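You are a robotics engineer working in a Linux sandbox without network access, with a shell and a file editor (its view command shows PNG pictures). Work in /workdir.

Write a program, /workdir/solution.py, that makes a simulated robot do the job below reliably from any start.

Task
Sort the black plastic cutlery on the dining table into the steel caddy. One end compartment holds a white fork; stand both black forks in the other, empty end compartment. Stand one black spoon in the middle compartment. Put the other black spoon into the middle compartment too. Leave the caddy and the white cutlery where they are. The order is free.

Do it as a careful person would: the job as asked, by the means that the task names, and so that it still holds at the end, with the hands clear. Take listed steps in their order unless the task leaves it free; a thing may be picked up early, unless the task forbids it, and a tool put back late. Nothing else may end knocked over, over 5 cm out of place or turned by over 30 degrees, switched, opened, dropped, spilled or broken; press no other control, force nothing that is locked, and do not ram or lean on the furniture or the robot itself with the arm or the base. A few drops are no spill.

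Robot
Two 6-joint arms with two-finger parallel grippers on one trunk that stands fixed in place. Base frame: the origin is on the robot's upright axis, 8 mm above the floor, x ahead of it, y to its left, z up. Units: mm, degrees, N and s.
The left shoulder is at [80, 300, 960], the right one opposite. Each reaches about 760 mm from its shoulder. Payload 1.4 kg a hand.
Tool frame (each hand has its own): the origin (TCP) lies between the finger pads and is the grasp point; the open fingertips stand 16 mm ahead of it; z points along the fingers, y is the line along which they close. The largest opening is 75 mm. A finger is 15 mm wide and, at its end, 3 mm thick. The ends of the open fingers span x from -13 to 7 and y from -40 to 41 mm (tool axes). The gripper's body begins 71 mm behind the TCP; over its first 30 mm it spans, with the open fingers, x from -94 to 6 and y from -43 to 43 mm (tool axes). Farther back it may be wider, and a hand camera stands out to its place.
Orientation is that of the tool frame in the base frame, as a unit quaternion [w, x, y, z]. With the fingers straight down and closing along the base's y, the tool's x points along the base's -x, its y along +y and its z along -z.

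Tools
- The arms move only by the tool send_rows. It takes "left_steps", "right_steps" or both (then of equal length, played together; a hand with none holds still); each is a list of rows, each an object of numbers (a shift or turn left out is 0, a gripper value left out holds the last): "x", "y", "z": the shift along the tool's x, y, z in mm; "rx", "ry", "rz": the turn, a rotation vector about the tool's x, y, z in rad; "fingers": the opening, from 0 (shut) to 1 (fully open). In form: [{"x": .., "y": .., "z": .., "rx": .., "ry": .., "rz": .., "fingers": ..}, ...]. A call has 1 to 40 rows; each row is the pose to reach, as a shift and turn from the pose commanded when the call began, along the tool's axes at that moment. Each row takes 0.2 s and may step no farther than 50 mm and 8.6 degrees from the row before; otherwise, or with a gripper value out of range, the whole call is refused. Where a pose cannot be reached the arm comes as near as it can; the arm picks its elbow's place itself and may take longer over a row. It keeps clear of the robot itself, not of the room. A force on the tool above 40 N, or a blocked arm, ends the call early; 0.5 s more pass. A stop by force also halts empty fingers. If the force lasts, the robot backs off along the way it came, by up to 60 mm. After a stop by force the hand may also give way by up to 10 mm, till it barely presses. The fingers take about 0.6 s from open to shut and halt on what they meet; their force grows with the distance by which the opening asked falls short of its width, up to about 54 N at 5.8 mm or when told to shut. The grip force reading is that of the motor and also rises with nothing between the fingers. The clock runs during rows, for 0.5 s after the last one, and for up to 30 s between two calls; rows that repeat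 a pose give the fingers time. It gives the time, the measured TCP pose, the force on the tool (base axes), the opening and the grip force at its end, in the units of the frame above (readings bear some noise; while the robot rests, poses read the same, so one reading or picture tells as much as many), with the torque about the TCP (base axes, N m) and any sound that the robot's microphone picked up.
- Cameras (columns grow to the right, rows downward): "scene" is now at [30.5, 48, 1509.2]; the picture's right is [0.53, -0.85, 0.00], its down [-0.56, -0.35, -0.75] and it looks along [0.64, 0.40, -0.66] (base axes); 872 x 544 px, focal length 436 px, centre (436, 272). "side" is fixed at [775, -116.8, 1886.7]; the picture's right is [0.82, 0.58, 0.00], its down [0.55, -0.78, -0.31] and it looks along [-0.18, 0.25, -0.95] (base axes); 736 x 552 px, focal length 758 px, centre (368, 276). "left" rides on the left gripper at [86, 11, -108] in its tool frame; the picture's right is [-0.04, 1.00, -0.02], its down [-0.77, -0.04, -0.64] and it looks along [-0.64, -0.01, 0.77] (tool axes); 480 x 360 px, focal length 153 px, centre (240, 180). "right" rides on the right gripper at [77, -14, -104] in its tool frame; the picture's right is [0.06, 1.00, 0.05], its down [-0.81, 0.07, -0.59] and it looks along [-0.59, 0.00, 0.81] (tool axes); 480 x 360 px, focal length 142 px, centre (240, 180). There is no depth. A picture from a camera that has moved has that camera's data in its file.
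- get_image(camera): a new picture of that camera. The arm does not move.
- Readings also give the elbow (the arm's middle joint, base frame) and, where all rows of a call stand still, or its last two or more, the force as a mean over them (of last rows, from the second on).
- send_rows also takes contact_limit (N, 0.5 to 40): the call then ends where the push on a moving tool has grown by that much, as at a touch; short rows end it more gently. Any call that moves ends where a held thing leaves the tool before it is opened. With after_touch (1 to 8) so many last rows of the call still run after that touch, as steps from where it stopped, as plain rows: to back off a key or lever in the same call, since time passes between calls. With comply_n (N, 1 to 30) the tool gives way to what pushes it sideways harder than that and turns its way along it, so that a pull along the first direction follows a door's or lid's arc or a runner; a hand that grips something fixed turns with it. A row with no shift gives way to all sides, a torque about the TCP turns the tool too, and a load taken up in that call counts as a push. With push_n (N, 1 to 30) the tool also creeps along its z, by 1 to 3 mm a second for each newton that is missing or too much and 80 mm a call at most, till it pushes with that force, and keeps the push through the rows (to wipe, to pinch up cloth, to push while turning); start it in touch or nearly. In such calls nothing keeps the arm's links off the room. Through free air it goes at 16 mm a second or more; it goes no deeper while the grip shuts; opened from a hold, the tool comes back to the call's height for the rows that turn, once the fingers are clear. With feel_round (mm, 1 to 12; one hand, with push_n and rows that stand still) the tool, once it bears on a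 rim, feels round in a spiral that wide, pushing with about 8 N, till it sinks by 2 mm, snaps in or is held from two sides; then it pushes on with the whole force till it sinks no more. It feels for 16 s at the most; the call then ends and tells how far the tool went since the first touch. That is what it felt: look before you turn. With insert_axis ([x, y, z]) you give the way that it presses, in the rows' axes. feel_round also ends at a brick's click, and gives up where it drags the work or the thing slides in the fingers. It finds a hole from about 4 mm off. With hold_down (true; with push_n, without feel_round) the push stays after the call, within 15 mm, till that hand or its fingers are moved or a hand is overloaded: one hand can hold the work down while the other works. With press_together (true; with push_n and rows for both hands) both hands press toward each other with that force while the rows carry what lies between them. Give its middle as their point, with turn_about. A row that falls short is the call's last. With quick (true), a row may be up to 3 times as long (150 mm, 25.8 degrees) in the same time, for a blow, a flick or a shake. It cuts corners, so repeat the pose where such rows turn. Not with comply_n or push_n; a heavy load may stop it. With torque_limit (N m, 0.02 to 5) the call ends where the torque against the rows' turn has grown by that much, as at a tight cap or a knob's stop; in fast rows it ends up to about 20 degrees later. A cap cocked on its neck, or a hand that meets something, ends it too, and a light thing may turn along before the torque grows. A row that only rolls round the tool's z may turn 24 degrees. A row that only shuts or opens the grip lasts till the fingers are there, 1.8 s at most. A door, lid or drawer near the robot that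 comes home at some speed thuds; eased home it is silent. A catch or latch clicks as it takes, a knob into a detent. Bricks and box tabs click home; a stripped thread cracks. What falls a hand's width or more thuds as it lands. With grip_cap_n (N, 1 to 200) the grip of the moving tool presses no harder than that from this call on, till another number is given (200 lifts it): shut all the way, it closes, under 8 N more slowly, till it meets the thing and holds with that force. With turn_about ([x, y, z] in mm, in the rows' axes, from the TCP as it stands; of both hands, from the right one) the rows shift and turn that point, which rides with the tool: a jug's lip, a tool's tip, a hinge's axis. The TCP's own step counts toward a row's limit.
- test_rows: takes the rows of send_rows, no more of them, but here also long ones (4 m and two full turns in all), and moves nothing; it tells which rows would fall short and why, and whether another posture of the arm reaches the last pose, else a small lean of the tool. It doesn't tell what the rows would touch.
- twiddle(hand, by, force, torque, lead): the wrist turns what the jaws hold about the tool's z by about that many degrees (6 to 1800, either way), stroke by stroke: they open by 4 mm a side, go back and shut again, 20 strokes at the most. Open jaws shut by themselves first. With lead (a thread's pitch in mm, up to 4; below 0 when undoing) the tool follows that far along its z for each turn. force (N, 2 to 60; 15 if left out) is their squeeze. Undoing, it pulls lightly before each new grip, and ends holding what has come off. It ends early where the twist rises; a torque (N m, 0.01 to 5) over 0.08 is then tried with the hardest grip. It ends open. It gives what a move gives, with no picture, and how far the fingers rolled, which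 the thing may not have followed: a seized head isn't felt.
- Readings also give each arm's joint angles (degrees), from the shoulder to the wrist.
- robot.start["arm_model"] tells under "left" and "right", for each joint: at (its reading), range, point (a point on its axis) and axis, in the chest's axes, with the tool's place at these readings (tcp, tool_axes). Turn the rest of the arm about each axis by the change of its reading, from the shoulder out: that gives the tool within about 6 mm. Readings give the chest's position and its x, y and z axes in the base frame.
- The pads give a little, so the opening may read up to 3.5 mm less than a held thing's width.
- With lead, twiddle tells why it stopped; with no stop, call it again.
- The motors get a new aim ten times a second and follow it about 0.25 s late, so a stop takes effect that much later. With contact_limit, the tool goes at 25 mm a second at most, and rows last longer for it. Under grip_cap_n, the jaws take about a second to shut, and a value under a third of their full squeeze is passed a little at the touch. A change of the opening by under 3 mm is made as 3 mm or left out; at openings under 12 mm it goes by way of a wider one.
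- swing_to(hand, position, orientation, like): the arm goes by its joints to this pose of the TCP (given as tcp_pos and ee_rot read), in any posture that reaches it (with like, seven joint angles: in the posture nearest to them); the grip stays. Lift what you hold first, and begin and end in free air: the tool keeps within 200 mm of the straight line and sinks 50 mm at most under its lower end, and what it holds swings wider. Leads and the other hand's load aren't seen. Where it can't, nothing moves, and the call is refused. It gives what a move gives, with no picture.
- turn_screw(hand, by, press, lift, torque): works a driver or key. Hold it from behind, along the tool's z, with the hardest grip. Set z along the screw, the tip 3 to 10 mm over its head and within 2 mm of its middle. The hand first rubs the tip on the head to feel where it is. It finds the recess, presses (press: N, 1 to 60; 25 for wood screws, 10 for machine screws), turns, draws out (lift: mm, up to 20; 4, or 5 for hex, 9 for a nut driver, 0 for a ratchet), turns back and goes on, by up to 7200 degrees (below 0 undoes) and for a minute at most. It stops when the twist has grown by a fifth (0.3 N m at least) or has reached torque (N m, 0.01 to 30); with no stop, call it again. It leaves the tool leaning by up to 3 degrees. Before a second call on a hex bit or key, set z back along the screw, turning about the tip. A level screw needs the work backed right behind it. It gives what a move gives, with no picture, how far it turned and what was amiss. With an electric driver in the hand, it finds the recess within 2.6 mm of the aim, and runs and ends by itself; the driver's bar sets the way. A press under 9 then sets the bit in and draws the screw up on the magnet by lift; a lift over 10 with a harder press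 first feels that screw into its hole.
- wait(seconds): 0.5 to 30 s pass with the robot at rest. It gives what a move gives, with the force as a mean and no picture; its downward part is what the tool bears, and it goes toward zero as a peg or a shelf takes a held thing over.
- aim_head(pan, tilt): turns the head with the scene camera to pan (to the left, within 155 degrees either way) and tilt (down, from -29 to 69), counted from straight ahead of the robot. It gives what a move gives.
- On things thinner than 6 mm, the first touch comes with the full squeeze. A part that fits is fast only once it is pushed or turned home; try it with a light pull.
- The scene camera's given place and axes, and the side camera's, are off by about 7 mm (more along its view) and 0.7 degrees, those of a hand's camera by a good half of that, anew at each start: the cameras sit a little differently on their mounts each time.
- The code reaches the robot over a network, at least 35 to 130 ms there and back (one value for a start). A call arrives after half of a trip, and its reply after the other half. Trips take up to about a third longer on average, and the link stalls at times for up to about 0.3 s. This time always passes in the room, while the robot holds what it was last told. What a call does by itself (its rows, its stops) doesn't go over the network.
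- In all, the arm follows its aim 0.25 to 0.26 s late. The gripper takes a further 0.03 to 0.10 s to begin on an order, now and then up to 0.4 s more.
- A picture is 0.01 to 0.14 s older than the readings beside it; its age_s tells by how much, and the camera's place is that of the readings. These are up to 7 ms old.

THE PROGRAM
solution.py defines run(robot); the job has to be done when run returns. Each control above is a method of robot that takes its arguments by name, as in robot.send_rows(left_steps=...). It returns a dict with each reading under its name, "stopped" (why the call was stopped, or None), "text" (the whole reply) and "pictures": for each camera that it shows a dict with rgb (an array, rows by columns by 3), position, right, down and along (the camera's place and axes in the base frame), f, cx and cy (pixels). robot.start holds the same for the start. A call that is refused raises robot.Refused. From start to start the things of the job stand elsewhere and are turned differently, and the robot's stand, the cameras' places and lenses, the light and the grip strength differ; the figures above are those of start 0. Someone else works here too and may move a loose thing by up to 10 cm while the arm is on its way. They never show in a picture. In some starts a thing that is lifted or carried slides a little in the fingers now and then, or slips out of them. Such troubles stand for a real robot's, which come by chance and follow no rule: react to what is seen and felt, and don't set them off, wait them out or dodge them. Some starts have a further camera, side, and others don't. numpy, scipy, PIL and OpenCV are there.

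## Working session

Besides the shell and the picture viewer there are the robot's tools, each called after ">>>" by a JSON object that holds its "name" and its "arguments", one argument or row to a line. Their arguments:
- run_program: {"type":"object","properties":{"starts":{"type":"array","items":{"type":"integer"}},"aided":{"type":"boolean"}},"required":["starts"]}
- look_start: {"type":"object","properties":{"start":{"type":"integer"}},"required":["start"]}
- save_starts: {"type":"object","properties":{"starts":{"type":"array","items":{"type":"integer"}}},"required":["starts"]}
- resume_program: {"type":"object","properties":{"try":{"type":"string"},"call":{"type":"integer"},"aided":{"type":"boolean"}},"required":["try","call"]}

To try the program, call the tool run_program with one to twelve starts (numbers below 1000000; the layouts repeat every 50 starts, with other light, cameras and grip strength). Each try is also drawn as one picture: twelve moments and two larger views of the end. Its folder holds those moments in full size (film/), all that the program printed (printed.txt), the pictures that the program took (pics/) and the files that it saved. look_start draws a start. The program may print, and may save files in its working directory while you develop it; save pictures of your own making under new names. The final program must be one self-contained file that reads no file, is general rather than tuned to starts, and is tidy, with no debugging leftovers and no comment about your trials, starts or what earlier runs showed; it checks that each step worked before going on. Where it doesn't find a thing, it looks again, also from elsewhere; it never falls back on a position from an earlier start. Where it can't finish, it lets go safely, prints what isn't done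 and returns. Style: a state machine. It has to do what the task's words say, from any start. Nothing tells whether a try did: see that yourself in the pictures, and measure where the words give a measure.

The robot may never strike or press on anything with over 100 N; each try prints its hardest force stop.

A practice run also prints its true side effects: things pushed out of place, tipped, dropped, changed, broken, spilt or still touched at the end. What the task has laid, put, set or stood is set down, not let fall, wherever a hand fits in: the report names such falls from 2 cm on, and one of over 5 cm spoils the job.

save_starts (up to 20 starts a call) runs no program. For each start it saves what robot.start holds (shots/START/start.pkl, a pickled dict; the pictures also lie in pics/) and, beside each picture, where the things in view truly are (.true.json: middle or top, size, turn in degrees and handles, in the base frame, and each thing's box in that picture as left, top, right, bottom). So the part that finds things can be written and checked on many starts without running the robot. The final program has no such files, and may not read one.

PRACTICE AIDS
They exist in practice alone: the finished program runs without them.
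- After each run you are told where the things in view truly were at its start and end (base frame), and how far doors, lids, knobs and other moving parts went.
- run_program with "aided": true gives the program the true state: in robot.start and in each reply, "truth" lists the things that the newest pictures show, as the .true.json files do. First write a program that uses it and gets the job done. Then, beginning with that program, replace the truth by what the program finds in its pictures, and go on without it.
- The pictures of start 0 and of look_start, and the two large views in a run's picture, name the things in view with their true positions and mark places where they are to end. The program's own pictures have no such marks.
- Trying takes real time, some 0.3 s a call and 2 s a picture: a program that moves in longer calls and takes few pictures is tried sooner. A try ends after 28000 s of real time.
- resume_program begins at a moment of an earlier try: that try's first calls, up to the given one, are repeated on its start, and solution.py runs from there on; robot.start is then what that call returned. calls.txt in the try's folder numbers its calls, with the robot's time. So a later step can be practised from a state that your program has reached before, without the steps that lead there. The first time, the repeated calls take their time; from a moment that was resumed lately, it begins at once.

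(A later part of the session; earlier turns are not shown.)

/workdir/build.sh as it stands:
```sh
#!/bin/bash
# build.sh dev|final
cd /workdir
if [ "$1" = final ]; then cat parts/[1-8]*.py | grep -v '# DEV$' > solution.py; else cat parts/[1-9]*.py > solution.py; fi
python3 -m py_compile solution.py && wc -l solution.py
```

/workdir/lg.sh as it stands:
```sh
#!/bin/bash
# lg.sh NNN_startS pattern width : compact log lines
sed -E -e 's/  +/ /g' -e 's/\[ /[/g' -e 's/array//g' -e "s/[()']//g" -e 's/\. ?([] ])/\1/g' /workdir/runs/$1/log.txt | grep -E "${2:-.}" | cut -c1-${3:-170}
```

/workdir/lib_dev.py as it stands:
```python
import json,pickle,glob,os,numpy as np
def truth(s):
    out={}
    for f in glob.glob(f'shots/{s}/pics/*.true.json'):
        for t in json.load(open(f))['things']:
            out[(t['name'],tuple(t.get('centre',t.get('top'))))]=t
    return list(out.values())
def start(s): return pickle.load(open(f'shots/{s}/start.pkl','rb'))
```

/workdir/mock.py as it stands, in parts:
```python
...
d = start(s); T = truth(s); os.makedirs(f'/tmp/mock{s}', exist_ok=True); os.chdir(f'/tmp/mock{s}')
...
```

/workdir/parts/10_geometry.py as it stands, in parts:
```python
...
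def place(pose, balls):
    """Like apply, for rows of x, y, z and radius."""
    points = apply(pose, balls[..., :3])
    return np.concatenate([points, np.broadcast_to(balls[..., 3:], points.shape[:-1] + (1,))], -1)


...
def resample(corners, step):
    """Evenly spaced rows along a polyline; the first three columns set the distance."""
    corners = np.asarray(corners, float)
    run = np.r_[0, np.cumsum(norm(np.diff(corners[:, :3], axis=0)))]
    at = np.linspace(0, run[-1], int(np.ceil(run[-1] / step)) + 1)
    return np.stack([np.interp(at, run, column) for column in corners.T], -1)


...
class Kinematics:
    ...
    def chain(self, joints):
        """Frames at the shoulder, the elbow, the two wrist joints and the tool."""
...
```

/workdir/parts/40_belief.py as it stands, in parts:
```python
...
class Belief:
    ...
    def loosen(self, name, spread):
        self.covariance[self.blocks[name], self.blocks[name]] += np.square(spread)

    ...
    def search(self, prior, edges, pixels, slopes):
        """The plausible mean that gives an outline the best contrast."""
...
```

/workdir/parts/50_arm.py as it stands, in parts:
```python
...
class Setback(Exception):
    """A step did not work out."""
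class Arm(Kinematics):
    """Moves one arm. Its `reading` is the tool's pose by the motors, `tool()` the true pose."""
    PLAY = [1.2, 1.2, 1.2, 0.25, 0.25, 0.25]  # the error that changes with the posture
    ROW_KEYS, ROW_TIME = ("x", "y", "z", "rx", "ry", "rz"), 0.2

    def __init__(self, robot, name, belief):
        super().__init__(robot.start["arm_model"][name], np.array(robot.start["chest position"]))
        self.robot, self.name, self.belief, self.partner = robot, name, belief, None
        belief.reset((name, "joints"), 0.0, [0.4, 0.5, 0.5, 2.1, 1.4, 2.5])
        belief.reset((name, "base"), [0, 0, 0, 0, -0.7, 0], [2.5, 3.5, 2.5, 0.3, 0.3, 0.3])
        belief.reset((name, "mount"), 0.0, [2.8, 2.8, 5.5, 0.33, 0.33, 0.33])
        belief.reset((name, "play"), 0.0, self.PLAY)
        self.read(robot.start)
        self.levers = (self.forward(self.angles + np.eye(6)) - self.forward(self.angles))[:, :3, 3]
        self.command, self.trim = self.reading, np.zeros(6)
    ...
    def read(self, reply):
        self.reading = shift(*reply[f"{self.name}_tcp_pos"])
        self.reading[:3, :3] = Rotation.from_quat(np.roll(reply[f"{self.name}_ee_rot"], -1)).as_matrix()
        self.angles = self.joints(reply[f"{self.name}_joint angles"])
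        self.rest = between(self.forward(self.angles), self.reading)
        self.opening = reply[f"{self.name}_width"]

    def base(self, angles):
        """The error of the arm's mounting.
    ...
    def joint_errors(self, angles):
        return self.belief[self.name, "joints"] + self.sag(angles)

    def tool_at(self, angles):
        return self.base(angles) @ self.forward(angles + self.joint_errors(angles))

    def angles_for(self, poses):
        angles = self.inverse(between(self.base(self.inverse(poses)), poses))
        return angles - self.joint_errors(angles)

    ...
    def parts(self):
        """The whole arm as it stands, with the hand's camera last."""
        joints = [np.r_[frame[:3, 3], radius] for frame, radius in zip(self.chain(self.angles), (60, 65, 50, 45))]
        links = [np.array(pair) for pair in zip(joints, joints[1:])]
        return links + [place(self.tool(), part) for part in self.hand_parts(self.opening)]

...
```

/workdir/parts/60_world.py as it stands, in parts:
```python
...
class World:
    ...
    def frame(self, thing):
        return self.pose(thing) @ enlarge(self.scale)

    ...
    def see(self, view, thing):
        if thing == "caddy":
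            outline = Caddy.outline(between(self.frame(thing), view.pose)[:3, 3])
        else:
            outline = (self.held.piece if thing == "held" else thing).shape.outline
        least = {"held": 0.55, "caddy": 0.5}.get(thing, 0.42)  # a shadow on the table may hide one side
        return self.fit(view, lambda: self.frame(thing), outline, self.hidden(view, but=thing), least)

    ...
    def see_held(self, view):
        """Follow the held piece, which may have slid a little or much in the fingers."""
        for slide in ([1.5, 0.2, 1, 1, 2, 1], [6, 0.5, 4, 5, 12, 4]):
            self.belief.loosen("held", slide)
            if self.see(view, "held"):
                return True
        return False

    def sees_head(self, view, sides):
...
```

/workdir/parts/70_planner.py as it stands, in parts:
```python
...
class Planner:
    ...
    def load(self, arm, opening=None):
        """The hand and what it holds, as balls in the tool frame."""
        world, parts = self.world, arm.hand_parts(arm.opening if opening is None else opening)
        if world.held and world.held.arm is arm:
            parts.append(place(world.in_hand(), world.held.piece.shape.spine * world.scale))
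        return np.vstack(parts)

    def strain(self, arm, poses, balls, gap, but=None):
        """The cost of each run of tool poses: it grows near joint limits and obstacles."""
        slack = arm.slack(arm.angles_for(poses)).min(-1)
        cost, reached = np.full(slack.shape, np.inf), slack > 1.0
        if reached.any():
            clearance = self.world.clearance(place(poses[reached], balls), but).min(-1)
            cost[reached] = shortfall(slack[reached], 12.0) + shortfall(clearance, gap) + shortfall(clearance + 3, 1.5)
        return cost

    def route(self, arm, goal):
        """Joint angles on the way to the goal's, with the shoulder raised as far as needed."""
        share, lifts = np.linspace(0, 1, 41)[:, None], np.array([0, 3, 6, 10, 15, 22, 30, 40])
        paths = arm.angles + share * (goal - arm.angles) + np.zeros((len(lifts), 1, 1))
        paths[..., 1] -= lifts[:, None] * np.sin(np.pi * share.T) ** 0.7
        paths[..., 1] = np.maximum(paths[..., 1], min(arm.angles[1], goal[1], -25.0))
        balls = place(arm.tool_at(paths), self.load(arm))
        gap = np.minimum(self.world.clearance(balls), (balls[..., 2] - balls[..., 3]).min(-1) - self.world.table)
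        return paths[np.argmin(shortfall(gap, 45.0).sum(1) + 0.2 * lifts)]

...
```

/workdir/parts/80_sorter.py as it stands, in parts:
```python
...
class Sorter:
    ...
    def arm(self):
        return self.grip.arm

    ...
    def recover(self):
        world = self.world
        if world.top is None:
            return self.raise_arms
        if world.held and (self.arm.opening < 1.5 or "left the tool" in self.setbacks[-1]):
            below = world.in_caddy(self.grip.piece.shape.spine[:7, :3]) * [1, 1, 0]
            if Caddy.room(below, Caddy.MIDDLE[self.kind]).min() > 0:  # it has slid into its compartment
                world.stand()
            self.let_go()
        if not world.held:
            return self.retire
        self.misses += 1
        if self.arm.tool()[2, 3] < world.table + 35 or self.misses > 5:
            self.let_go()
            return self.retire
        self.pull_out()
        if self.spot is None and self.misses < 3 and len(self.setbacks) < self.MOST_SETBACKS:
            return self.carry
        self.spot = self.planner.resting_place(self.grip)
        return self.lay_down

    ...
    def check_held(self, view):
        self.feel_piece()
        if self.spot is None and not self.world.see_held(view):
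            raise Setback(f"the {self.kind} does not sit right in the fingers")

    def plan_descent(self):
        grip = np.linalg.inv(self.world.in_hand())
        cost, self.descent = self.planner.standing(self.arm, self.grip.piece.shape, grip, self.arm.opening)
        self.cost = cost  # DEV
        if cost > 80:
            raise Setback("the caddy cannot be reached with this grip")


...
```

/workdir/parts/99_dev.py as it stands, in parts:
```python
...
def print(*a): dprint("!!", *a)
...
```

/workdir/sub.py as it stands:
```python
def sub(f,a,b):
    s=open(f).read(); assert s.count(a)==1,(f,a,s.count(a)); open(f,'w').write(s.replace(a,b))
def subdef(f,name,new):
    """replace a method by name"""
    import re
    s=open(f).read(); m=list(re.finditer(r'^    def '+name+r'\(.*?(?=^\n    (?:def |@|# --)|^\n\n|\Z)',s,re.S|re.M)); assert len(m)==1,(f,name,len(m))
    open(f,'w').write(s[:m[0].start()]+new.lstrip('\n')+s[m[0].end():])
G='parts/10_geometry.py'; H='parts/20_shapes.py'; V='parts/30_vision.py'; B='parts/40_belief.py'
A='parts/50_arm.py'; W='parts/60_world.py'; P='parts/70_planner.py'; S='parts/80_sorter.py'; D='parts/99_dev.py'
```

```bash
cd /workdir; cat mock.py; python3 - <<'E'
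import re,glob
import numpy as np
for f in sorted(glob.glob('runs/0[23]*/log.txt')):
    if int(f[5:8])<24: continue
    L=open(f).read().split('\n'); st=None; out=[]
    for i,l in enumerate(L):
        if l.startswith('=='): st=l.split()[1]
        m=re.search(r'held: ok n-?\d+ ([\d.]+) sur \d+ \[(.*?)\](.*)',l)
        if m:
            v=np.array(m.group(2).split(),float)
            if abs(v[0])>9 or abs(v[4])>10: out.append(f"   {st} {l.split()[0]} {m.group(1)} {v} {m.group(3)}")
    if out: print(f); print('\n'.join(out[:6]))
E
```

```text
"""python3 mock.py START TROUBLE_RATE [SEED]: runs solution.py (dev or final) against a kinematic stand-in with faked sight."""
import sys, os; sys.path[:0] = ['/workdir']
from lib_dev import *
s, rate = int(sys.argv[1]), float(sys.argv[2]); rng = np.random.default_rng(int(sys.argv[3]) if len(sys.argv) > 3 else 0)
d = start(s); T = truth(s); os.makedirs(f'/tmp/mock{s}', exist_ok=True); os.chdir(f'/tmp/mock{s}')
import builtins
exec(compile(open('/workdir/solution.py').read(), '/workdir/solution.py', 'exec'))
l = [t for t in T if 'left caddy' in t['name']][0]; sc = l['size'][1] / 78; Z = l['top'][2] - 9.5 * sc
DB = float(os.environ.get('DB', 1)); M = dict(pieces=None, w=None, calls=0)
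class Robot:
    class Refused(Exception): pass
    def __init__(r):
        r.start = d; r.now = {k: v for k, v in d.items() if k != 'pictures'}; r.now['stopped'] = None; r.now.setdefault('text','')
        r.k = {h: Arm(r, h, Belief()) for h in ('left', 'right')}; r.cmd = {h: a.reading for h, a in r.k.items()}
    def get_image(r, camera): return d
    def aim_head(r, pan, tilt): return r.now
    def swing_to(r, hand, **kw): return r.now
    def wait(r, seconds): return r.now
    def send_rows(r, grip_cap_n=None, **kw):
        (key, rows), = kw.items(); h = key[:-6]; k = r.k[h]; last = r.cmd[h]; w = M['w']; M['calls'] += 1; assert 0 < len(rows) <= 40 and M['calls'] < 3000
        for row in rows:
            assert all(np.isfinite(v) for v in row.values())
            p = r.cmd[h] @ from_six([row['x'], row['y'], row['z'], *np.degrees([row['rx'], row['ry'], row['rz']])])
            if steps_apart(last, p, 50, 8.6) > 1: raise r.Refused('row too long')
            last = p
        r.cmd[h] = p; r.now['stopped'] = None
        if 'fingers' in row: r.now[h + '_width'] = 75 * row['fingers'] or (24.0 if grip_cap_n else 0.0)
        if rng.random() < rate:
            r.now['stopped'] = 'mock stop'
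            if w and w.held and rng.random() < .5: r.now[h + '_width'] = 0.0
        q = k.inverse(p); db = DB * k.dead_band(q); p = k.forward(np.clip(k.joints(r.now[h + '_joint angles']), q - db, q + db))
        p = shift(z=max(0, Z - apply(p, Gripper.tips(r.now[h + '_width']))[:, 2].min())) @ p
        q = k.inverse(p)
        if np.isnan(q).any(): return r.now
        p = k.forward(q.clip(k.low - 15 * (np.arange(6) == 2), k.high))
        if r.now['stopped']: r.cmd[h] = p
        r.now.update({h + '_tcp_pos': p[:3, 3].tolist(), h + '_ee_rot': np.roll(Rotation.from_matrix(p[:3, :3]).as_quat(), 1).tolist(),
                      h + '_joint angles': [k.sign * q[0], q[1], 0, q[2], q[3], k.sign * q[4] + 90, k.sign * q[5]]})
        return r.now
_lp, _lc, _fit, _let, _take = World.locate_pieces, World.locate_caddy, Belief.fit, Sorter.let_go, World.take
def lc(w, view):
    if M['w'] is None: w.belief.reset('table', [Z, sc], [.5, .002]); M['w'] = w
    return _lc(w, view) if view.name == 'scene' else rng.random() > rate
def lp(w, view):
    if M['pieces'] is None:
        M['top'] = _lp(w, view); M['pieces'] = {p: w.belief[p].copy() for p in w.lying}; M['n'] = len(w.lying)
    w.lying = list(M['pieces'])
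    for p, v in M['pieces'].items(): w.belief.reset(p, v, [1, 1, 1])
    return M['top']
def let(S):
    w = S.world; P = w.pose('held')
    if P[2, 0] > .8 and Caddy.sideways(between(w.frame('caddy'), P)[:3, 3]) < 0: del M['pieces'][S.grip.piece]
    else: M['pieces'][S.grip.piece] = [*P[:2, 3], bearing(P[:, 0])]
    _let(S)
_rake = Sorter.rake
def rake(S):
    M['pieces'][S.grip.piece][:2] = S.spot[:2, 3]; return _rake(S)
World.locate_pieces, World.locate_caddy, Sorter.let_go, Sorter.rake = lp, lc, let, rake
Belief.fit = lambda b, *a: _fit(b, *a) if M['pieces'] is None else 0.9 * (rng.random() > rate)
_id = World.identify
World.identify = lambda w, v, p, sh: _id(w, v, p, sh if M['pieces'] is None else [p.shape])
if hasattr(World, 'sees_head'): World.sees_head = lambda *a: rng.random() > rate
run(Robot())
builtins.print(s, 'calls', M['calls'], 'seen', M['n'], 'left', len(M['pieces']), 'held', M['w'].held is not None)
runs/028_start29/log.txt
   lift 285 0.70 [18.5  0.4  4.9  2.7 -0.1  0.9]  ERR [0.  0.4 2.8] -0.4 1.5
   carry 287 0.83 [19.2  0.4  4.5  2.4 -3.4  0.5]  ERR [-0.5  0.7  1.8] 0.4 2.5
   aim 290 0.85 [19.3  0.4  4.9  2.3 -4.8  0.4]  ERR [-1.3 -1.3  0.4] -7.8 4.1
runs/030_start51/log.txt
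   carry 146 0.87 [  9.6   0.1   4.6   0.7 -14.3  -0.6]  ERR [-1.5 -1.8  7.2] 0.5 0.6
   aim 149 0.77 [  9.9   0.2   5.    0.8 -14.7  -0.8]  ERR [-0.3 -3.3  3.8] 6.3 0.1
runs/036_start33/log.txt
   carry 250 0.78 [ 21.3  -0.1   7.8   0.5 -13.7  -0.5]  ERR [ 9.1  6.9 -2.5] 3.3 11.9
   aim 253 0.90 [ 21.7  -0.    8.6   0.9 -14.6  -0.4]  ERR [12.5  8.8  3.7] -7.4 12.5
   carry 263 0.85 [ 20.    0.    8.6   1.1 -12.2   1.2]  ERR [17.  13.7 -5.1] 0.6 21.2
   aim 266 0.87 [19.5  0.1  8.3  1.3 -9.7  1.4]  ERR [20.5  8.   2.7] -150.4 19.4
```

```bash
cd /workdir; bash lg.sh 036_start33 . 175 | awk '$1>=228 && $1<=268 || /^==|!!/' | awk '/^ ?22[89]|^ ?23/{f=1} f' | head -70; bash lg.sh 028_start29 . 175 | awk '$1>=270 && $1<=300'
```

```text
 228 l n4 tool [603.4 261.7 85.3] lag [-3.2 0.1 -11.4] 1.2 w 18.4 off [-4.8 0.8 -2] 0.3 
 229 l n24 tool [375.7 299.1 719.3] lag [4 -1.9 -2.3] 0.7 w 18.4 
== survey t=344.7
 230 scene caddy: ok n75 0.90 sur 0 [716.4 494.2 63.5] z 790.3 s 1.063
 230 scene fork0: ok n74 0.53 sur 0 [761.1 -79.1 -2.2] z 790.3 s 1.063 ERR [151.1 -333.1 2.7] -105.2 0.0
 230 scene spoon0: ok n78 0.45 sur 1 [754.5 -78.4 -2.1] z 790.3 s 1.063 ERR [144.5 -332.4 2.7] -105.1 0.0
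 230 scene forkv0: ok n74 0.56 sur 0 [758.6 -78.9 -1.4] z 790.3 s 1.063 ERR [148.6 -332.9 2.7] -104.4 0.0
 230 scene spoonv0: ok n78 0.52 sur 0 [759.4 -78.7 -1.7] z 790.3 s 1.063 ERR [149.4 -332.7 2.7] -104.7 0.0
 230 scene fork0: ok n74 0.84 sur 0 [610.3 258.9 103.9] z 790.3 s 1.063 ERR [0.3 4.9 2.7] 0.9 0.0
 230 scene spoon0: ok n78 0.76 sur 1 [609.3 258.1 105.8] z 790.3 s 1.063 ERR [-0.7 4.1 2.7] 2.8 0.0
 230 scene forkv0: ok n74 0.60 sur 2 [607.4 254.4 107.8] z 790.3 s 1.063 ERR [-2.6 0.4 2.7] 4.8 0.0
 230 scene spoonv0: ok n78 0.60 sur 2 [612.7 258.9 98.2] z 790.3 s 1.063 ERR [2.7 4.9 2.7] -4.8 0.0
== choose t=344.7
== approach t=344.7
 231 l n24 tool [598.8 308.8 131.3] lag [-0.5 -0.5 4.1] 1.0 w 56.4 
 232 left fingers: ok n50 0.88 sur 0 [-5.3 -3.5 -3.3 -0 -0.5 -0]
 232 left fork0: ok n74 0.80 sur 2 [611.6 257.4 104.4] z 790.1 s 1.064 ERR [1.6 3.4 2.5] 1.4 0.0
 232 left spoon0: ok n78 0.59 sur 2 [611.8 257.2 104.2] z 790.1 s 1.064 ERR [1.8 3.2 2.5] 1.2 0.0
 233 l n23 tool [592.2 309 68.8] lag [2.1 0.9 6.9] 1.2 w 42.2 
 234 left fingers: ok n50 0.92 sur 0 [-5.4 -3.5 -3.2 -0 -0.5 -0]
 234 left fork0: ok n64 0.60 sur 5 [614.3 257.6 104.1] z 790.0 s 1.064 ERR [4.3 3.6 2.4] 1.1 0.0
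 234 left spoon0: FAIL n70 0.31 sur 4 [611.6 257.4 104.4] z 790.1 s 1.064 ERR [1.6 3.4 2.5] 1.4 0.0
 235 l n3 tool [601.7 305.8 35.4] lag [-0.3 -0.2 5] 0.7 w 42.2 off [0 -2 0.7] 0.3 
 236 left fingers: ok n50 0.86 sur 0 [-5.4 -3.5 -3.2 -0 -0.5 -0]
 236 left fork0: ok n61 0.53 sur 1 [614.8 257 103.6] z 790.0 s 1.064 ERR [4.8 3 2.4] 0.6 0.0
== grasp t=362.8
 237 l n2 tool [602.5 306.5 32.5] lag [1.3 -1.9 5.7] 0.5 w 42.2 off [-0.2 -0.8 0.3] 0.2 
 238 l n2 tool [603.3 307.5 26.3] lag [2.3 -1.1 6.4] 0.8 w 42.2 off [0.6 0.2 -2.3] 0.2 
 239 l n2 tool [602.6 307 22.6] lag [-1.6 -1.4 -8.8] 1.1 w 42.2 off [-0.1 -0.2 -1.2] 0.3 
 240 l n2 tool [603.2 307.7 22] lag [-0.2 -0.7 -1.4] 0.5 w 42.2 off [0.5 0.5 1.9] 0.1 
 241 l n2 tool [603.1 308 20.6] lag [1.9 0.8 12.1] 1.2 w 42.2 off [0.4 0.8 4] 0.3 
 242 l n2 tool [602.9 306.6 20.3] lag [1.1 -0.3 16.3] 1.0 w 42.2 off [0.2 -0.6 7.2] 0.2 
 243 l n2 tool [603 306.7 20] lag [1.9 -1.2 23.3] 1.3 w 42.0 off [0.4 -0.5 10.4] 0.3 
 244 l n2 tool [606.9 307.6 17.9] lag [5.5 -0.3 23.2] 2.4 w 23.8 tip [-321.3 -73.8 7] 
 245 l n2 tool [606.7 307.4 18.1] lag [5.4 -0.5 23.4] 2.4 w 23.2 tip [-321.7 -73.5 7] 
== lift t=373.2
 246 l n4 tool [600.6 309.1 43.8] lag [1 -0.1 -4.9] 0.4 w 23.2 tip [-322.5 -67.8 33.3] off [0.1 1.8 0.7] 0.4 
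 247 l n4 tool [587.9 308.2 89.2] lag [2.6 -1.6 -3.5] 0.4 w 23.2 tip [-329.1 -56.7 78.5] off [-1.4 -0.7 0.4] 0.1 
 248 left held: FAIL n43 0.26 sur 3 [0 0 0 0 0 0] ERR [1.6 20.9 5.2] -0.1 0.6
 248 left held: FAIL n43 0.41 sur 9 [0 0 0 0 0 0] ERR [1.6 20.9 5.2] -0.1 0.6
!! lift: the fork does not sit right in the fingers
== recover t=376.0
== carry t=376.0
 249 l n17 tool [567.1 517.3 219.5] lag [1.6 -1.4 5] 0.8 w 23.2 tip [-110.9 164.5 99] 
 250 left caddy: ok n61 0.76 sur 3 [717.6 495 63.5] z 790.4 s 1.063 ERR [0.6 3 2.2] 0.5 0.0
 250 left caddy: ok n61 0.74 sur 1 [715.8 496.5 63.6] z 790.4 s 1.062 ERR [-1.2 4.5 2.2] 0.6 0.0
 250 left held: FAIL n43 0.46 sur 9 [0 0 0 0 0 0] ERR [8.4 7.8 22.5] 0.4 -1.7
 250 left held: ok n-43 0.78 sur 3 [21.3 -0.1 7.8 0.5 -13.7 -0.5] ERR [9.1 6.9 -2.5] 3.3 11.9
 251 l n12 tool [662.4 376.1 330.6] lag [-2.8 2.3 5.9] 0.8 w 23.2 tip [-64.3 -21.8 184.2] 
== aim t=385.1
 252 scene caddy: out of sight
 253 left held: ok n48 0.90 sur 0 [21.7 -0 8.6 0.9 -14.6 -0.4] ERR [12.5 8.8 3.7] -7.4 12.5
 252 scene held: out of sight
 254 l n2 tool [663.4 373 322.8] lag [-3.5 1.3 1.6] 0.4 w 23.2 tip [-66.7 -22.1 175.2] off [-1 -0.8 -2.2] 0.2 
 255 l n3 tool [673.4 381.4 293.1] lag [-2.5 -1.1 2.7] 0.4 w 23.2 tip [-65.7 -23.1 140.6] off [1.1 0.4 -1.3] 0.5 
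== lower t=387.7
 256 l n6 tool [682.1 390.8 286] lag [-3.2 1 27.7] 3.7 w 23.2 tip [-56.2 -28 132.6] off [1.4 2.1 23.9] 3.3 
 259 l n9 tool [692.7 404.2 286.7] lag [-0.9 1.6 4] 0.7 w 23.2 tip [-41.1 -37.8 133.4] off [5.9 12.4 56.8] 8.9 
!! lower: the left arm did not arrive
== recover t=393.4
 260 l n5 tool [671.8 382.9 289.5] lag [1.9 2.4 -9.8] 0.7 w 23.2 tip [-63.3 -19.8 137.6] off [-0.5 1.9 -4.9] 0.5 
 261 l n5 tool [664.4 374 320.8] lag [4.4 1.2 -10] 1.3 w 23.2 tip [-66 -20.4 172.7] off [0 0.2 -4.1] 0.8 
== carry t=396.6
 262 l n12 tool [499.5 486.6 225.6] lag [3.2 -0.3 6.1] 1.2 w 23.2 tip [-121.4 194.3 63.7] 
 263 left caddy: ok n68 0.90 sur 1 [717.7 495 63.5] z 790.5 s 1.062 ERR [0.7 3 2.3] 0.5 0.0
 263 left held: ok n48 0.85 sur 3 [20 0 8.6 1.1 -12.2 1.2] ERR [17 13.7 -5.1] 0.6 21.2
 264 l n11 tool [683.9 394 340.9] lag [-3.3 3.4 6] 0.8 w 23.2 tip [-61.5 -24.1 186.2] 
== aim t=402.9
 265 scene caddy: out of sight
 266 left held: ok n48 0.87 sur 0 [19.5 0.1 8.3 1.3 -9.7 1.4] ERR [20.5 8 2.7] -150.4 19.4
 270 l n26 tool [564.1 112.8 127.2] lag [-0.6 3.7 0.3] 0.8 w 55.7 
 271 left fingers: ok n50 0.90 sur 0 [1.5 -2.8 -1.3 0.2 -0.4 -0.1]
 271 left fork0: ok n74 0.76 sur 11 [567.9 58.2 89.4] z 783.7 s 1.042 ERR [3.9 3.2 0.9] -0.6 0.0
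 271 left spoon0: ok n78 0.44 sur 11 [566.8 56.4 90.8] z 783.6 s 1.042 ERR [2.8 1.4 0.8] 0.8 0.0
 272 l n3 tool [568.4 109 70.5] lag [2 -0.5 9.2] 1.2 w 42.8 
 273 left fingers: ok n50 0.97 sur 0 [1.3 -2.9 -1.2 0.2 -0.3 -0.1]
 273 left fork0: ok n74 0.76 sur 11 [564.7 56.9 89.4] z 783.9 s 1.041 ERR [0.7 1.9 1.2] -0.6 0.0
 273 left spoon0: ok n78 0.49 sur 9 [564.7 58.1 89.3] z 784.0 s 1.041 ERR [0.7 3.1 1.2] -0.7 0.0
 274 l n2 tool [565.8 108.3 29.8] lag [1.5 0.6 4.2] 0.8 w 42.8 
 275 left fingers: ok n50 0.95 sur 0 [1.3 -2.9 -1.2 0.2 -0.3 -0.1]
 275 left fork0: ok n73 0.76 sur 3 [563.3 56 89.4] z 784.0 s 1.041 ERR [-0.7 1 1.2] -0.6 0.0
 276 l n1 tool [561.4 108.4 16.4] lag [-1.1 1.7 -6.4] 0.6 w 42.6 
 277 l n1 tool [564.5 106.9 15.8] lag [-0.4 1.2 -3.4] 0.6 w 42.6 
 278 l n1 tool [564.1 106.3 15.9] lag [-0.3 0.2 0.4] 0.3 w 42.8 
 279 l n1 tool [564.1 106.8 16.5] lag [-0.2 -0.3 4.5] 0.6 w 42.8 
 280 l n2 tool [564.5 106.6 15.9] lag [0.3 -0.5 3.7] 0.3 w 23.5 
 281 l n2 tool [565.7 106.4 15.9] lag [1.5 -0.7 3.7] 0.6 w 23.0 
 282 l n1 tool [563.4 107.1 16.1] lag [-2.3 0.7 -5.9] 0.6 w 23.0 tip [-283.1 -151.7 2.5] 
 283 l n3 tool [562.5 108.1 35.9] lag [-2.5 1.1 -11.4] 1.2 w 23.0 tip [-283.9 -150.6 21.7] 
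 284 l n3 tool [562.9 108.8 82] lag [-0.8 0.9 -10.3] 1.3 w 23.0 tip [-283 -149.9 67.9] 
 285 left held: FAIL n54 0.50 sur 2 [0 0 0 0 0 0] ERR [0.4 19.5 1.2] -0.5 -0.6
 285 left held: ok n54 0.70 sur 9 [18.5 0.4 4.9 2.7 -0.1 0.9] ERR [0 0.4 2.8] -0.4 1.5
 286 l n21 tool [640.4 121.9 189.8] lag [-0.1 2.3 -8.3] 1.2 w 23.0 tip [-218.3 17.8 41.4] 
 287 left caddy: ok n54 0.88 sur 4 [823.8 157.6 7.1] z 783.9 s 1.042 ERR [-0.2 0.6 0.5] 0.1 0.0
 287 left held: ok n53 0.83 sur 0 [19.2 0.4 4.5 2.4 -3.4 0.5] ERR [-0.5 0.7 1.8] 0.4 2.5
 288 l n10 tool [719.9 125.1 323] lag [-1.5 2.8 -1] 0.9 w 23.0 tip [-67.3 -16.6 172.8] 
 289 scene caddy: ok n31 0.98 sur 0 [823.8 157.6 7.1] z 784.0 s 1.042 ERR [-0.2 0.6 0.5] 0.1 0.0
 290 left held: ok n55 0.85 sur 0 [19.3 0.4 4.9 2.3 -4.8 0.4] ERR [-1.3 -1.3 0.4] -7.8 4.1
 289 scene held: out of sight
 291 l n1 tool [721.6 121.3 334.3] lag [-1.9 2.8 9] 0.9 w 23.0 tip [-60.5 -22.6 185.2] 
 292 l n3 tool [728.9 116.9 290.5] lag [-1.3 2 7.8] 0.7 w 23.0 tip [-63.9 -25.7 138.8] 
 293 l n1 tool [728.4 114.6 278] lag [-0 -4.4 -4.5] 0.9 w 23.0 tip [-66.8 -27.5 125.8] 
 294 l n1 tool [727.8 119.1 276.7] lag [1 -6.7 -11.4] 1.3 w 23.0 tip [-65.6 -23.8 124.7] 
 295 l n1 tool [726.1 123.2 286.1] lag [0.3 -5 -9.3] 1.2 w 23.0 tip [-65.2 -20.3 134.5] 
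 296 l n4 tool [732.8 122.8 275.1] lag [-2.1 -0.3 8.2] 0.7 w 23.0 tip [-59.5 -21 123.3] 
 297 l n7 tool [736.9 117.5 225.1] lag [0 1.3 9.2] 0.9 w 23.0 tip [-65.6 -24.2 71.4] 
 298 l n4 tool [734.2 114.9 193.3] lag [-0.2 -0.1 8.8] 0.8 w 23.0 tip [-74.2 -25.3 38.9] 
 299 l n3 tool [735.6 116.6 171.1] lag [-1.3 -0.8 4.8] 0.6 w 23.0 tip [-76.7 -23.2 16.2] 
 300 l n1 tool [737 117.7 165.8] lag [-2.2 -1.1 4.8] 0.8 w 23.0 tip [-75.8 -21.9 10.9] 
```

```bash
cd /workdir; cp -r parts old/p36; python3 - <<'E'
from sub import *
sub(A,'''    ROW_KEYS, ROW_TIME = ("x", "y", "z", "rx", "ry", "rz"), 0.2
''','''    ROW_KEYS, ROW_TIME = ("x", "y", "z", "rx", "ry", "rz"), 0.2
    FOREARM = resample([(0, 0, -150, 42), (0, 0, 0, 42)], 50.0)
    MOTOR = resample([(0, 0, -37, 38), (-35, 0, 0, 34), (-70, 0, 0, 34)], 30.0)
''')
sub(A,'''    def angles_for(self, poses):
''','''    def body_at(self, angles, load):
        """Balls for the forearm, the motor that stands out of the wrist, and the load given in the tool frame."""
        frames = self.base(angles) @ np.array(self.chain(angles + self.joint_errors(angles))[2:])
        return np.concatenate([place(*pair) for pair in zip(frames, (self.FOREARM, self.MOTOR, load))], -2)

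    def angles_for(self, poses):
''')
sub(A,'''        joints = [np.r_[frame[:3, 3], radius] for frame, radius in zip(self.chain(self.angles), (60, 65, 50, 45))]
        links = [np.array(pair) for pair in zip(joints, joints[1:])]
''','''        frames = self.chain(self.angles)
        joints = [np.r_[frame[:3, 3], radius] for frame, radius in zip(frames, (60, 65, 50, 45))]
        links = [np.array(pair) for pair in zip(joints, joints[1:])] + [place(frames[3], self.MOTOR)]
''')
sub(P,'''        slack = arm.slack(arm.angles_for(poses)).min(-1)
        cost, reached = np.full(slack.shape, np.inf), slack > 1.0
        if reached.any():
            clearance = self.world.clearance(place(poses[reached], balls), but).min(-1)
''','''        angles = arm.angles_for(poses)
        slack = arm.slack(angles).min(-1)
        cost, reached = np.full(slack.shape, np.inf), slack > 1.0
        if reached.any():
            clearance = self.world.clearance(arm.body_at(angles[reached], load), but).min(-1)
''')
sub(P,'def strain(self, arm, poses, balls, gap, but=None):','def strain(self, arm, poses, load, gap, but=None):')
sub(P,'balls = place(arm.tool_at(paths), self.load(arm))','balls = arm.body_at(paths, self.load(arm))')
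sub(W,'''        for slide in ([1.5, 0.2, 1, 1, 2, 1], [6, 0.5, 4, 5, 12, 4]):
            self.belief.loosen("held", slide)
            if self.see(view, "held"):
                return True
        return False
''','''        for slide in ([1.5, 0.2, 1, 1, 2, 1], [10, 0.5, 4, 5, 12, 4]):
            self.belief.loosen("held", slide)
            if self.see(view, "held"):
                return True
        return False

    def slid_far(self):
        """Whether the held piece has moved so far in the fingers that it no longer sits firmly."""
        along, _, _, _, pitch, _ = np.abs(self.belief["held"])
        return along > 13 or pitch > 13
''')
sub(S,'''        if self.spot is None and self.misses < 3 and len(self.setbacks) < self.MOST_SETBACKS:''','''        if self.spot is None and self.misses < 3 and not world.slid_far() and len(self.setbacks) < self.MOST_SETBACKS:''')
sub(S,'''        if self.spot is None and not self.world.see_held(view):
            raise Setback(f"the {self.kind} does not sit right in the fingers")
''','''        if self.spot is None and (not self.world.see_held(view) or self.world.slid_far()):
            raise Setback(f"the {self.kind} does not sit right in the fingers")
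''')
sub(S,'''        if cost > 80:
            raise Setback("the caddy cannot be reached with this grip")''','''        if cost > 80 or self.world.slid_far():
            raise Setback(f"the {self.kind} cannot be stood in the caddy with this grip")''')
E
grep -n "tool_at" parts/*.py; bash build.sh dev; nproc
for s in 1 4 7 11 12 13 20 25; do (python3 mock.py $s 0 > /tmp/mo$s.txt 2>&1 &) ; done; sleep 200; cat /tmp/mo{1,4,7,11,12,13,20,25}.txt
```

```text
parts/50_arm.py:47:    def tool_at(self, angles):
parts/50_arm.py:60:        return self.tool_at(self.angles) @ self.rest @ from_six(self.belief[self.name, "play"])
1688 solution.py
2
1 calls 164 seen 3 left 0 held False
4 calls 153 seen 4 left 0 held False
7 calls 150 seen 4 left 0 held False
11 calls 151 seen 4 left 0 held False
12 calls 109 seen 3 left 0 held False
Traceback (most recent call last):
  File "/workdir/mock.py", line 64, in <module>
    builtins.print(s, 'calls', M['calls'], 'seen', M['n'], 'left', len(M['pieces']), 'held', M['w'].held is not None)
                                                   ~^^^^^
KeyError: 'n'
20 calls 229 seen 4 left 0 held False
Traceback (most recent call last):
  File "/workdir/mock.py", line 64, in <module>
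    builtins.print(s, 'calls', M['calls'], 'seen', M['n'], 'left', len(M['pieces']), 'held', M['w'].held is not None)
                                                   ~^^^^^
KeyError: 'n'
```

```bash
cd /workdir; head -30 /tmp/mock13/log.txt | cut -c1-150; head -12 /tmp/mock25/log.txt | cut -c1-150; python3 - <<'E'
import cv2,numpy as np
im=[cv2.imread(f'shots/{s}/pics/000_scene.png') for s in (13,25)]
cv2.imwrite('tmp/a.png',np.hstack(im))
E
ls shots/13/pics; grep -h "cost" /tmp/mock{1,4,7,11,12,20}/log.txt | grep pad | cut -c1-60
```

```text
== raise_arms t=0
    1 l n23 tool [340.4 299.9 760.9] lag [ 5.1 -0.  -4.3] 0.8 w 75.1 
    2 r n23 tool [ 340.4 -299.5  760.9] lag [ 5.1  0.6 -4.3] 0.9 w 75.1 
== survey t=0.0
    4 r n17 tool [703.2 -66.5 488. ] lag [-2.7 -2.8  5.5] 0.4 w 75.1 
    6 r n17 tool [ 335.3 -298.5  747.3] lag [0.  1.6 1.9] 0.5 w 75.1 
== report t=0.0
!! Not done: 2 black fork(s) not put into the caddy.
!! Not done: 2 black spoon(s) not put into the caddy.
END cpu 1 grasps 0 setbacks 0
== raise_arms t=0
    1 l n21 tool [340.4 298.1 760.6] lag [ 5.1 -2.  -4.3] 1.0 w 75.1 
    2 r n20 tool [ 340.4 -297.9  760.6] lag [ 5.1  2.  -4.3] 1.0 w 75.1 
== survey t=0.0
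    4 r n17 tool [703. -66. 567.] lag [-2.8 -2.5  5.5] 0.3 w 75.1 
    6 r n17 tool [ 335.3 -297.9  826.3] lag [0.  2.  1.9] 0.6 w 75.1 
== report t=0.0
!! Not done: 2 black fork(s) not put into the caddy.
!! Not done: 2 black spoon(s) not put into the caddy.
END cpu 1 grasps 0 setbacks 0
000_left.json
000_left.png
000_left.true.json
000_right.json
000_right.png
000_right.true.json
000_scene.json
000_scene.png
000_scene.true.json
000_side.json
000_side.png
000_side.true.json
  cost 3.6 left spoon [301.3 553.3  37.5] pad [52.9  0.   8.
  cost 3.6 left spoon [301.3 553.3  37.5] pad [52.9  0.   8.
  cost 15.0 left fork [466.6 404.7  31.6] pad [5.2 0.  8. ] 
  cost 1.9 left fork [520.8 412.8 -90. ] pad [50.3  0.   8.5
  cost 19.3 left fork [453.5 507.9  60.9] pad [5.2 0.  9.4] 
  cost 13.4 left fork [390.9 490.8  15. ] pad [50.3  0.   8.
  cost 11.1 right spoon [310.4  85.5 132.9] pad [51.   0.   
  cost 11.1 right spoon [310.4  85.5 132.9] pad [51.   0.   
  cost 15.7 left spoon [492.8 111.  -41.1] pad [5. 0. 8.] z 
  cost 15.7 left spoon [492.8 111.  -41.1] pad [5. 0. 8.] z 
  cost 3.7 left spoon [ 499.9  110.6 -135. ] pad [51.   0.  
  cost 2.6 right fork [ 274.9 -287.5 -105.5] pad [48.5  0.  
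  cost 9.0 left fork [ 363.8 -109.7 -139. ] pad [48.5  0.   
  cost 3.1 left spoon [318.7 285.7 -90.5] pad [51.   0.   8.
  cost 3.1 left spoon [318.7 285.7 -90.5] pad [51.   0.   8.
  cost 7.4 left spoon [422.3 294.6 -45.1] pad [51.   0.   8.
  cost 7.5 right fork [471.5  32.1 -89. ] pad [48.5  0.   8.
  cost 7.5 right fork [471.5  32.1 -89. ] pad [48.5  0.   8.
  cost 15.6 right fork [ 454.1 -126.1   31.4] pad [5. 0. 8.]
  cost 3.0 right fork [ 434.1 -142.2  135. ] pad [48.5  0.  
  cost 4.0 left spoon [330.  158.9 -84. ] pad [48.4  0.   8.
  cost 4.0 left spoon [330.  158.9 -84. ] pad [48.4  0.   8.
  cost 4.9 left spoon [481.2 224.6 102.2] pad [48.4  0.   8.
  cost 2.8 right fork [ 368.2 -155.4  132.7] pad [46.   0.  
  cost 2.8 right fork [ 368.2 -155.4  132.7] pad [46.   0.  
  cost 15.8 left fork [371.1 -64.   -5.5] pad [4.7 0.  8. ] 
  cost 6.1 right fork [388.4 -37.5 -60. ] pad [46.   0.   8.
  cost 4.1 left spoon [ 253.4  240.4 -100.1] pad [46.4  0.  
  cost 4.1 left spoon [ 253.4  240.4 -100.1] pad [46.4  0.  
  cost 4.4 left spoon [345.8 174.8  78.8] pad [46.4  0.   8.
  cost 4.7 right fork [299.9 -41.8  15.6] pad [44.1  0.   8.
  cost 4.7 right fork [299.9 -41.8  15.6] pad [44.1  0.   8.
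  cost 2.7 left spoon [480.1 274.4 -83.9] pad [55.6  0.   8.
  cost 2.7 left spoon [480.1 274.4 -83.9] pad [55.6  0.   8.
  cost 39.6 left spoon [730.9 319.  168.5] pad [55.6  0.  11
  cost 4.6 left spoon [ 626.2  256.5 -119.9] pad [55.6  0.  
  cost 19.1 left fork [ 529.   106.2 -178. ] pad [5.4 0.  9.
  cost 4.1 left fork [ 548.   152.3 -120. ] pad [52.9  0.   
  cost 41.7 left fork [ 663.8   23.9 -173.2] pad [47.7 -2.9 
  cost 29.9 left fork [ 594.5   34.  -173.2] pad [ 5.4  0.  
  cost 3.2 left fork [ 574.    48.5 -150. ] pad [52.9  0.   
```

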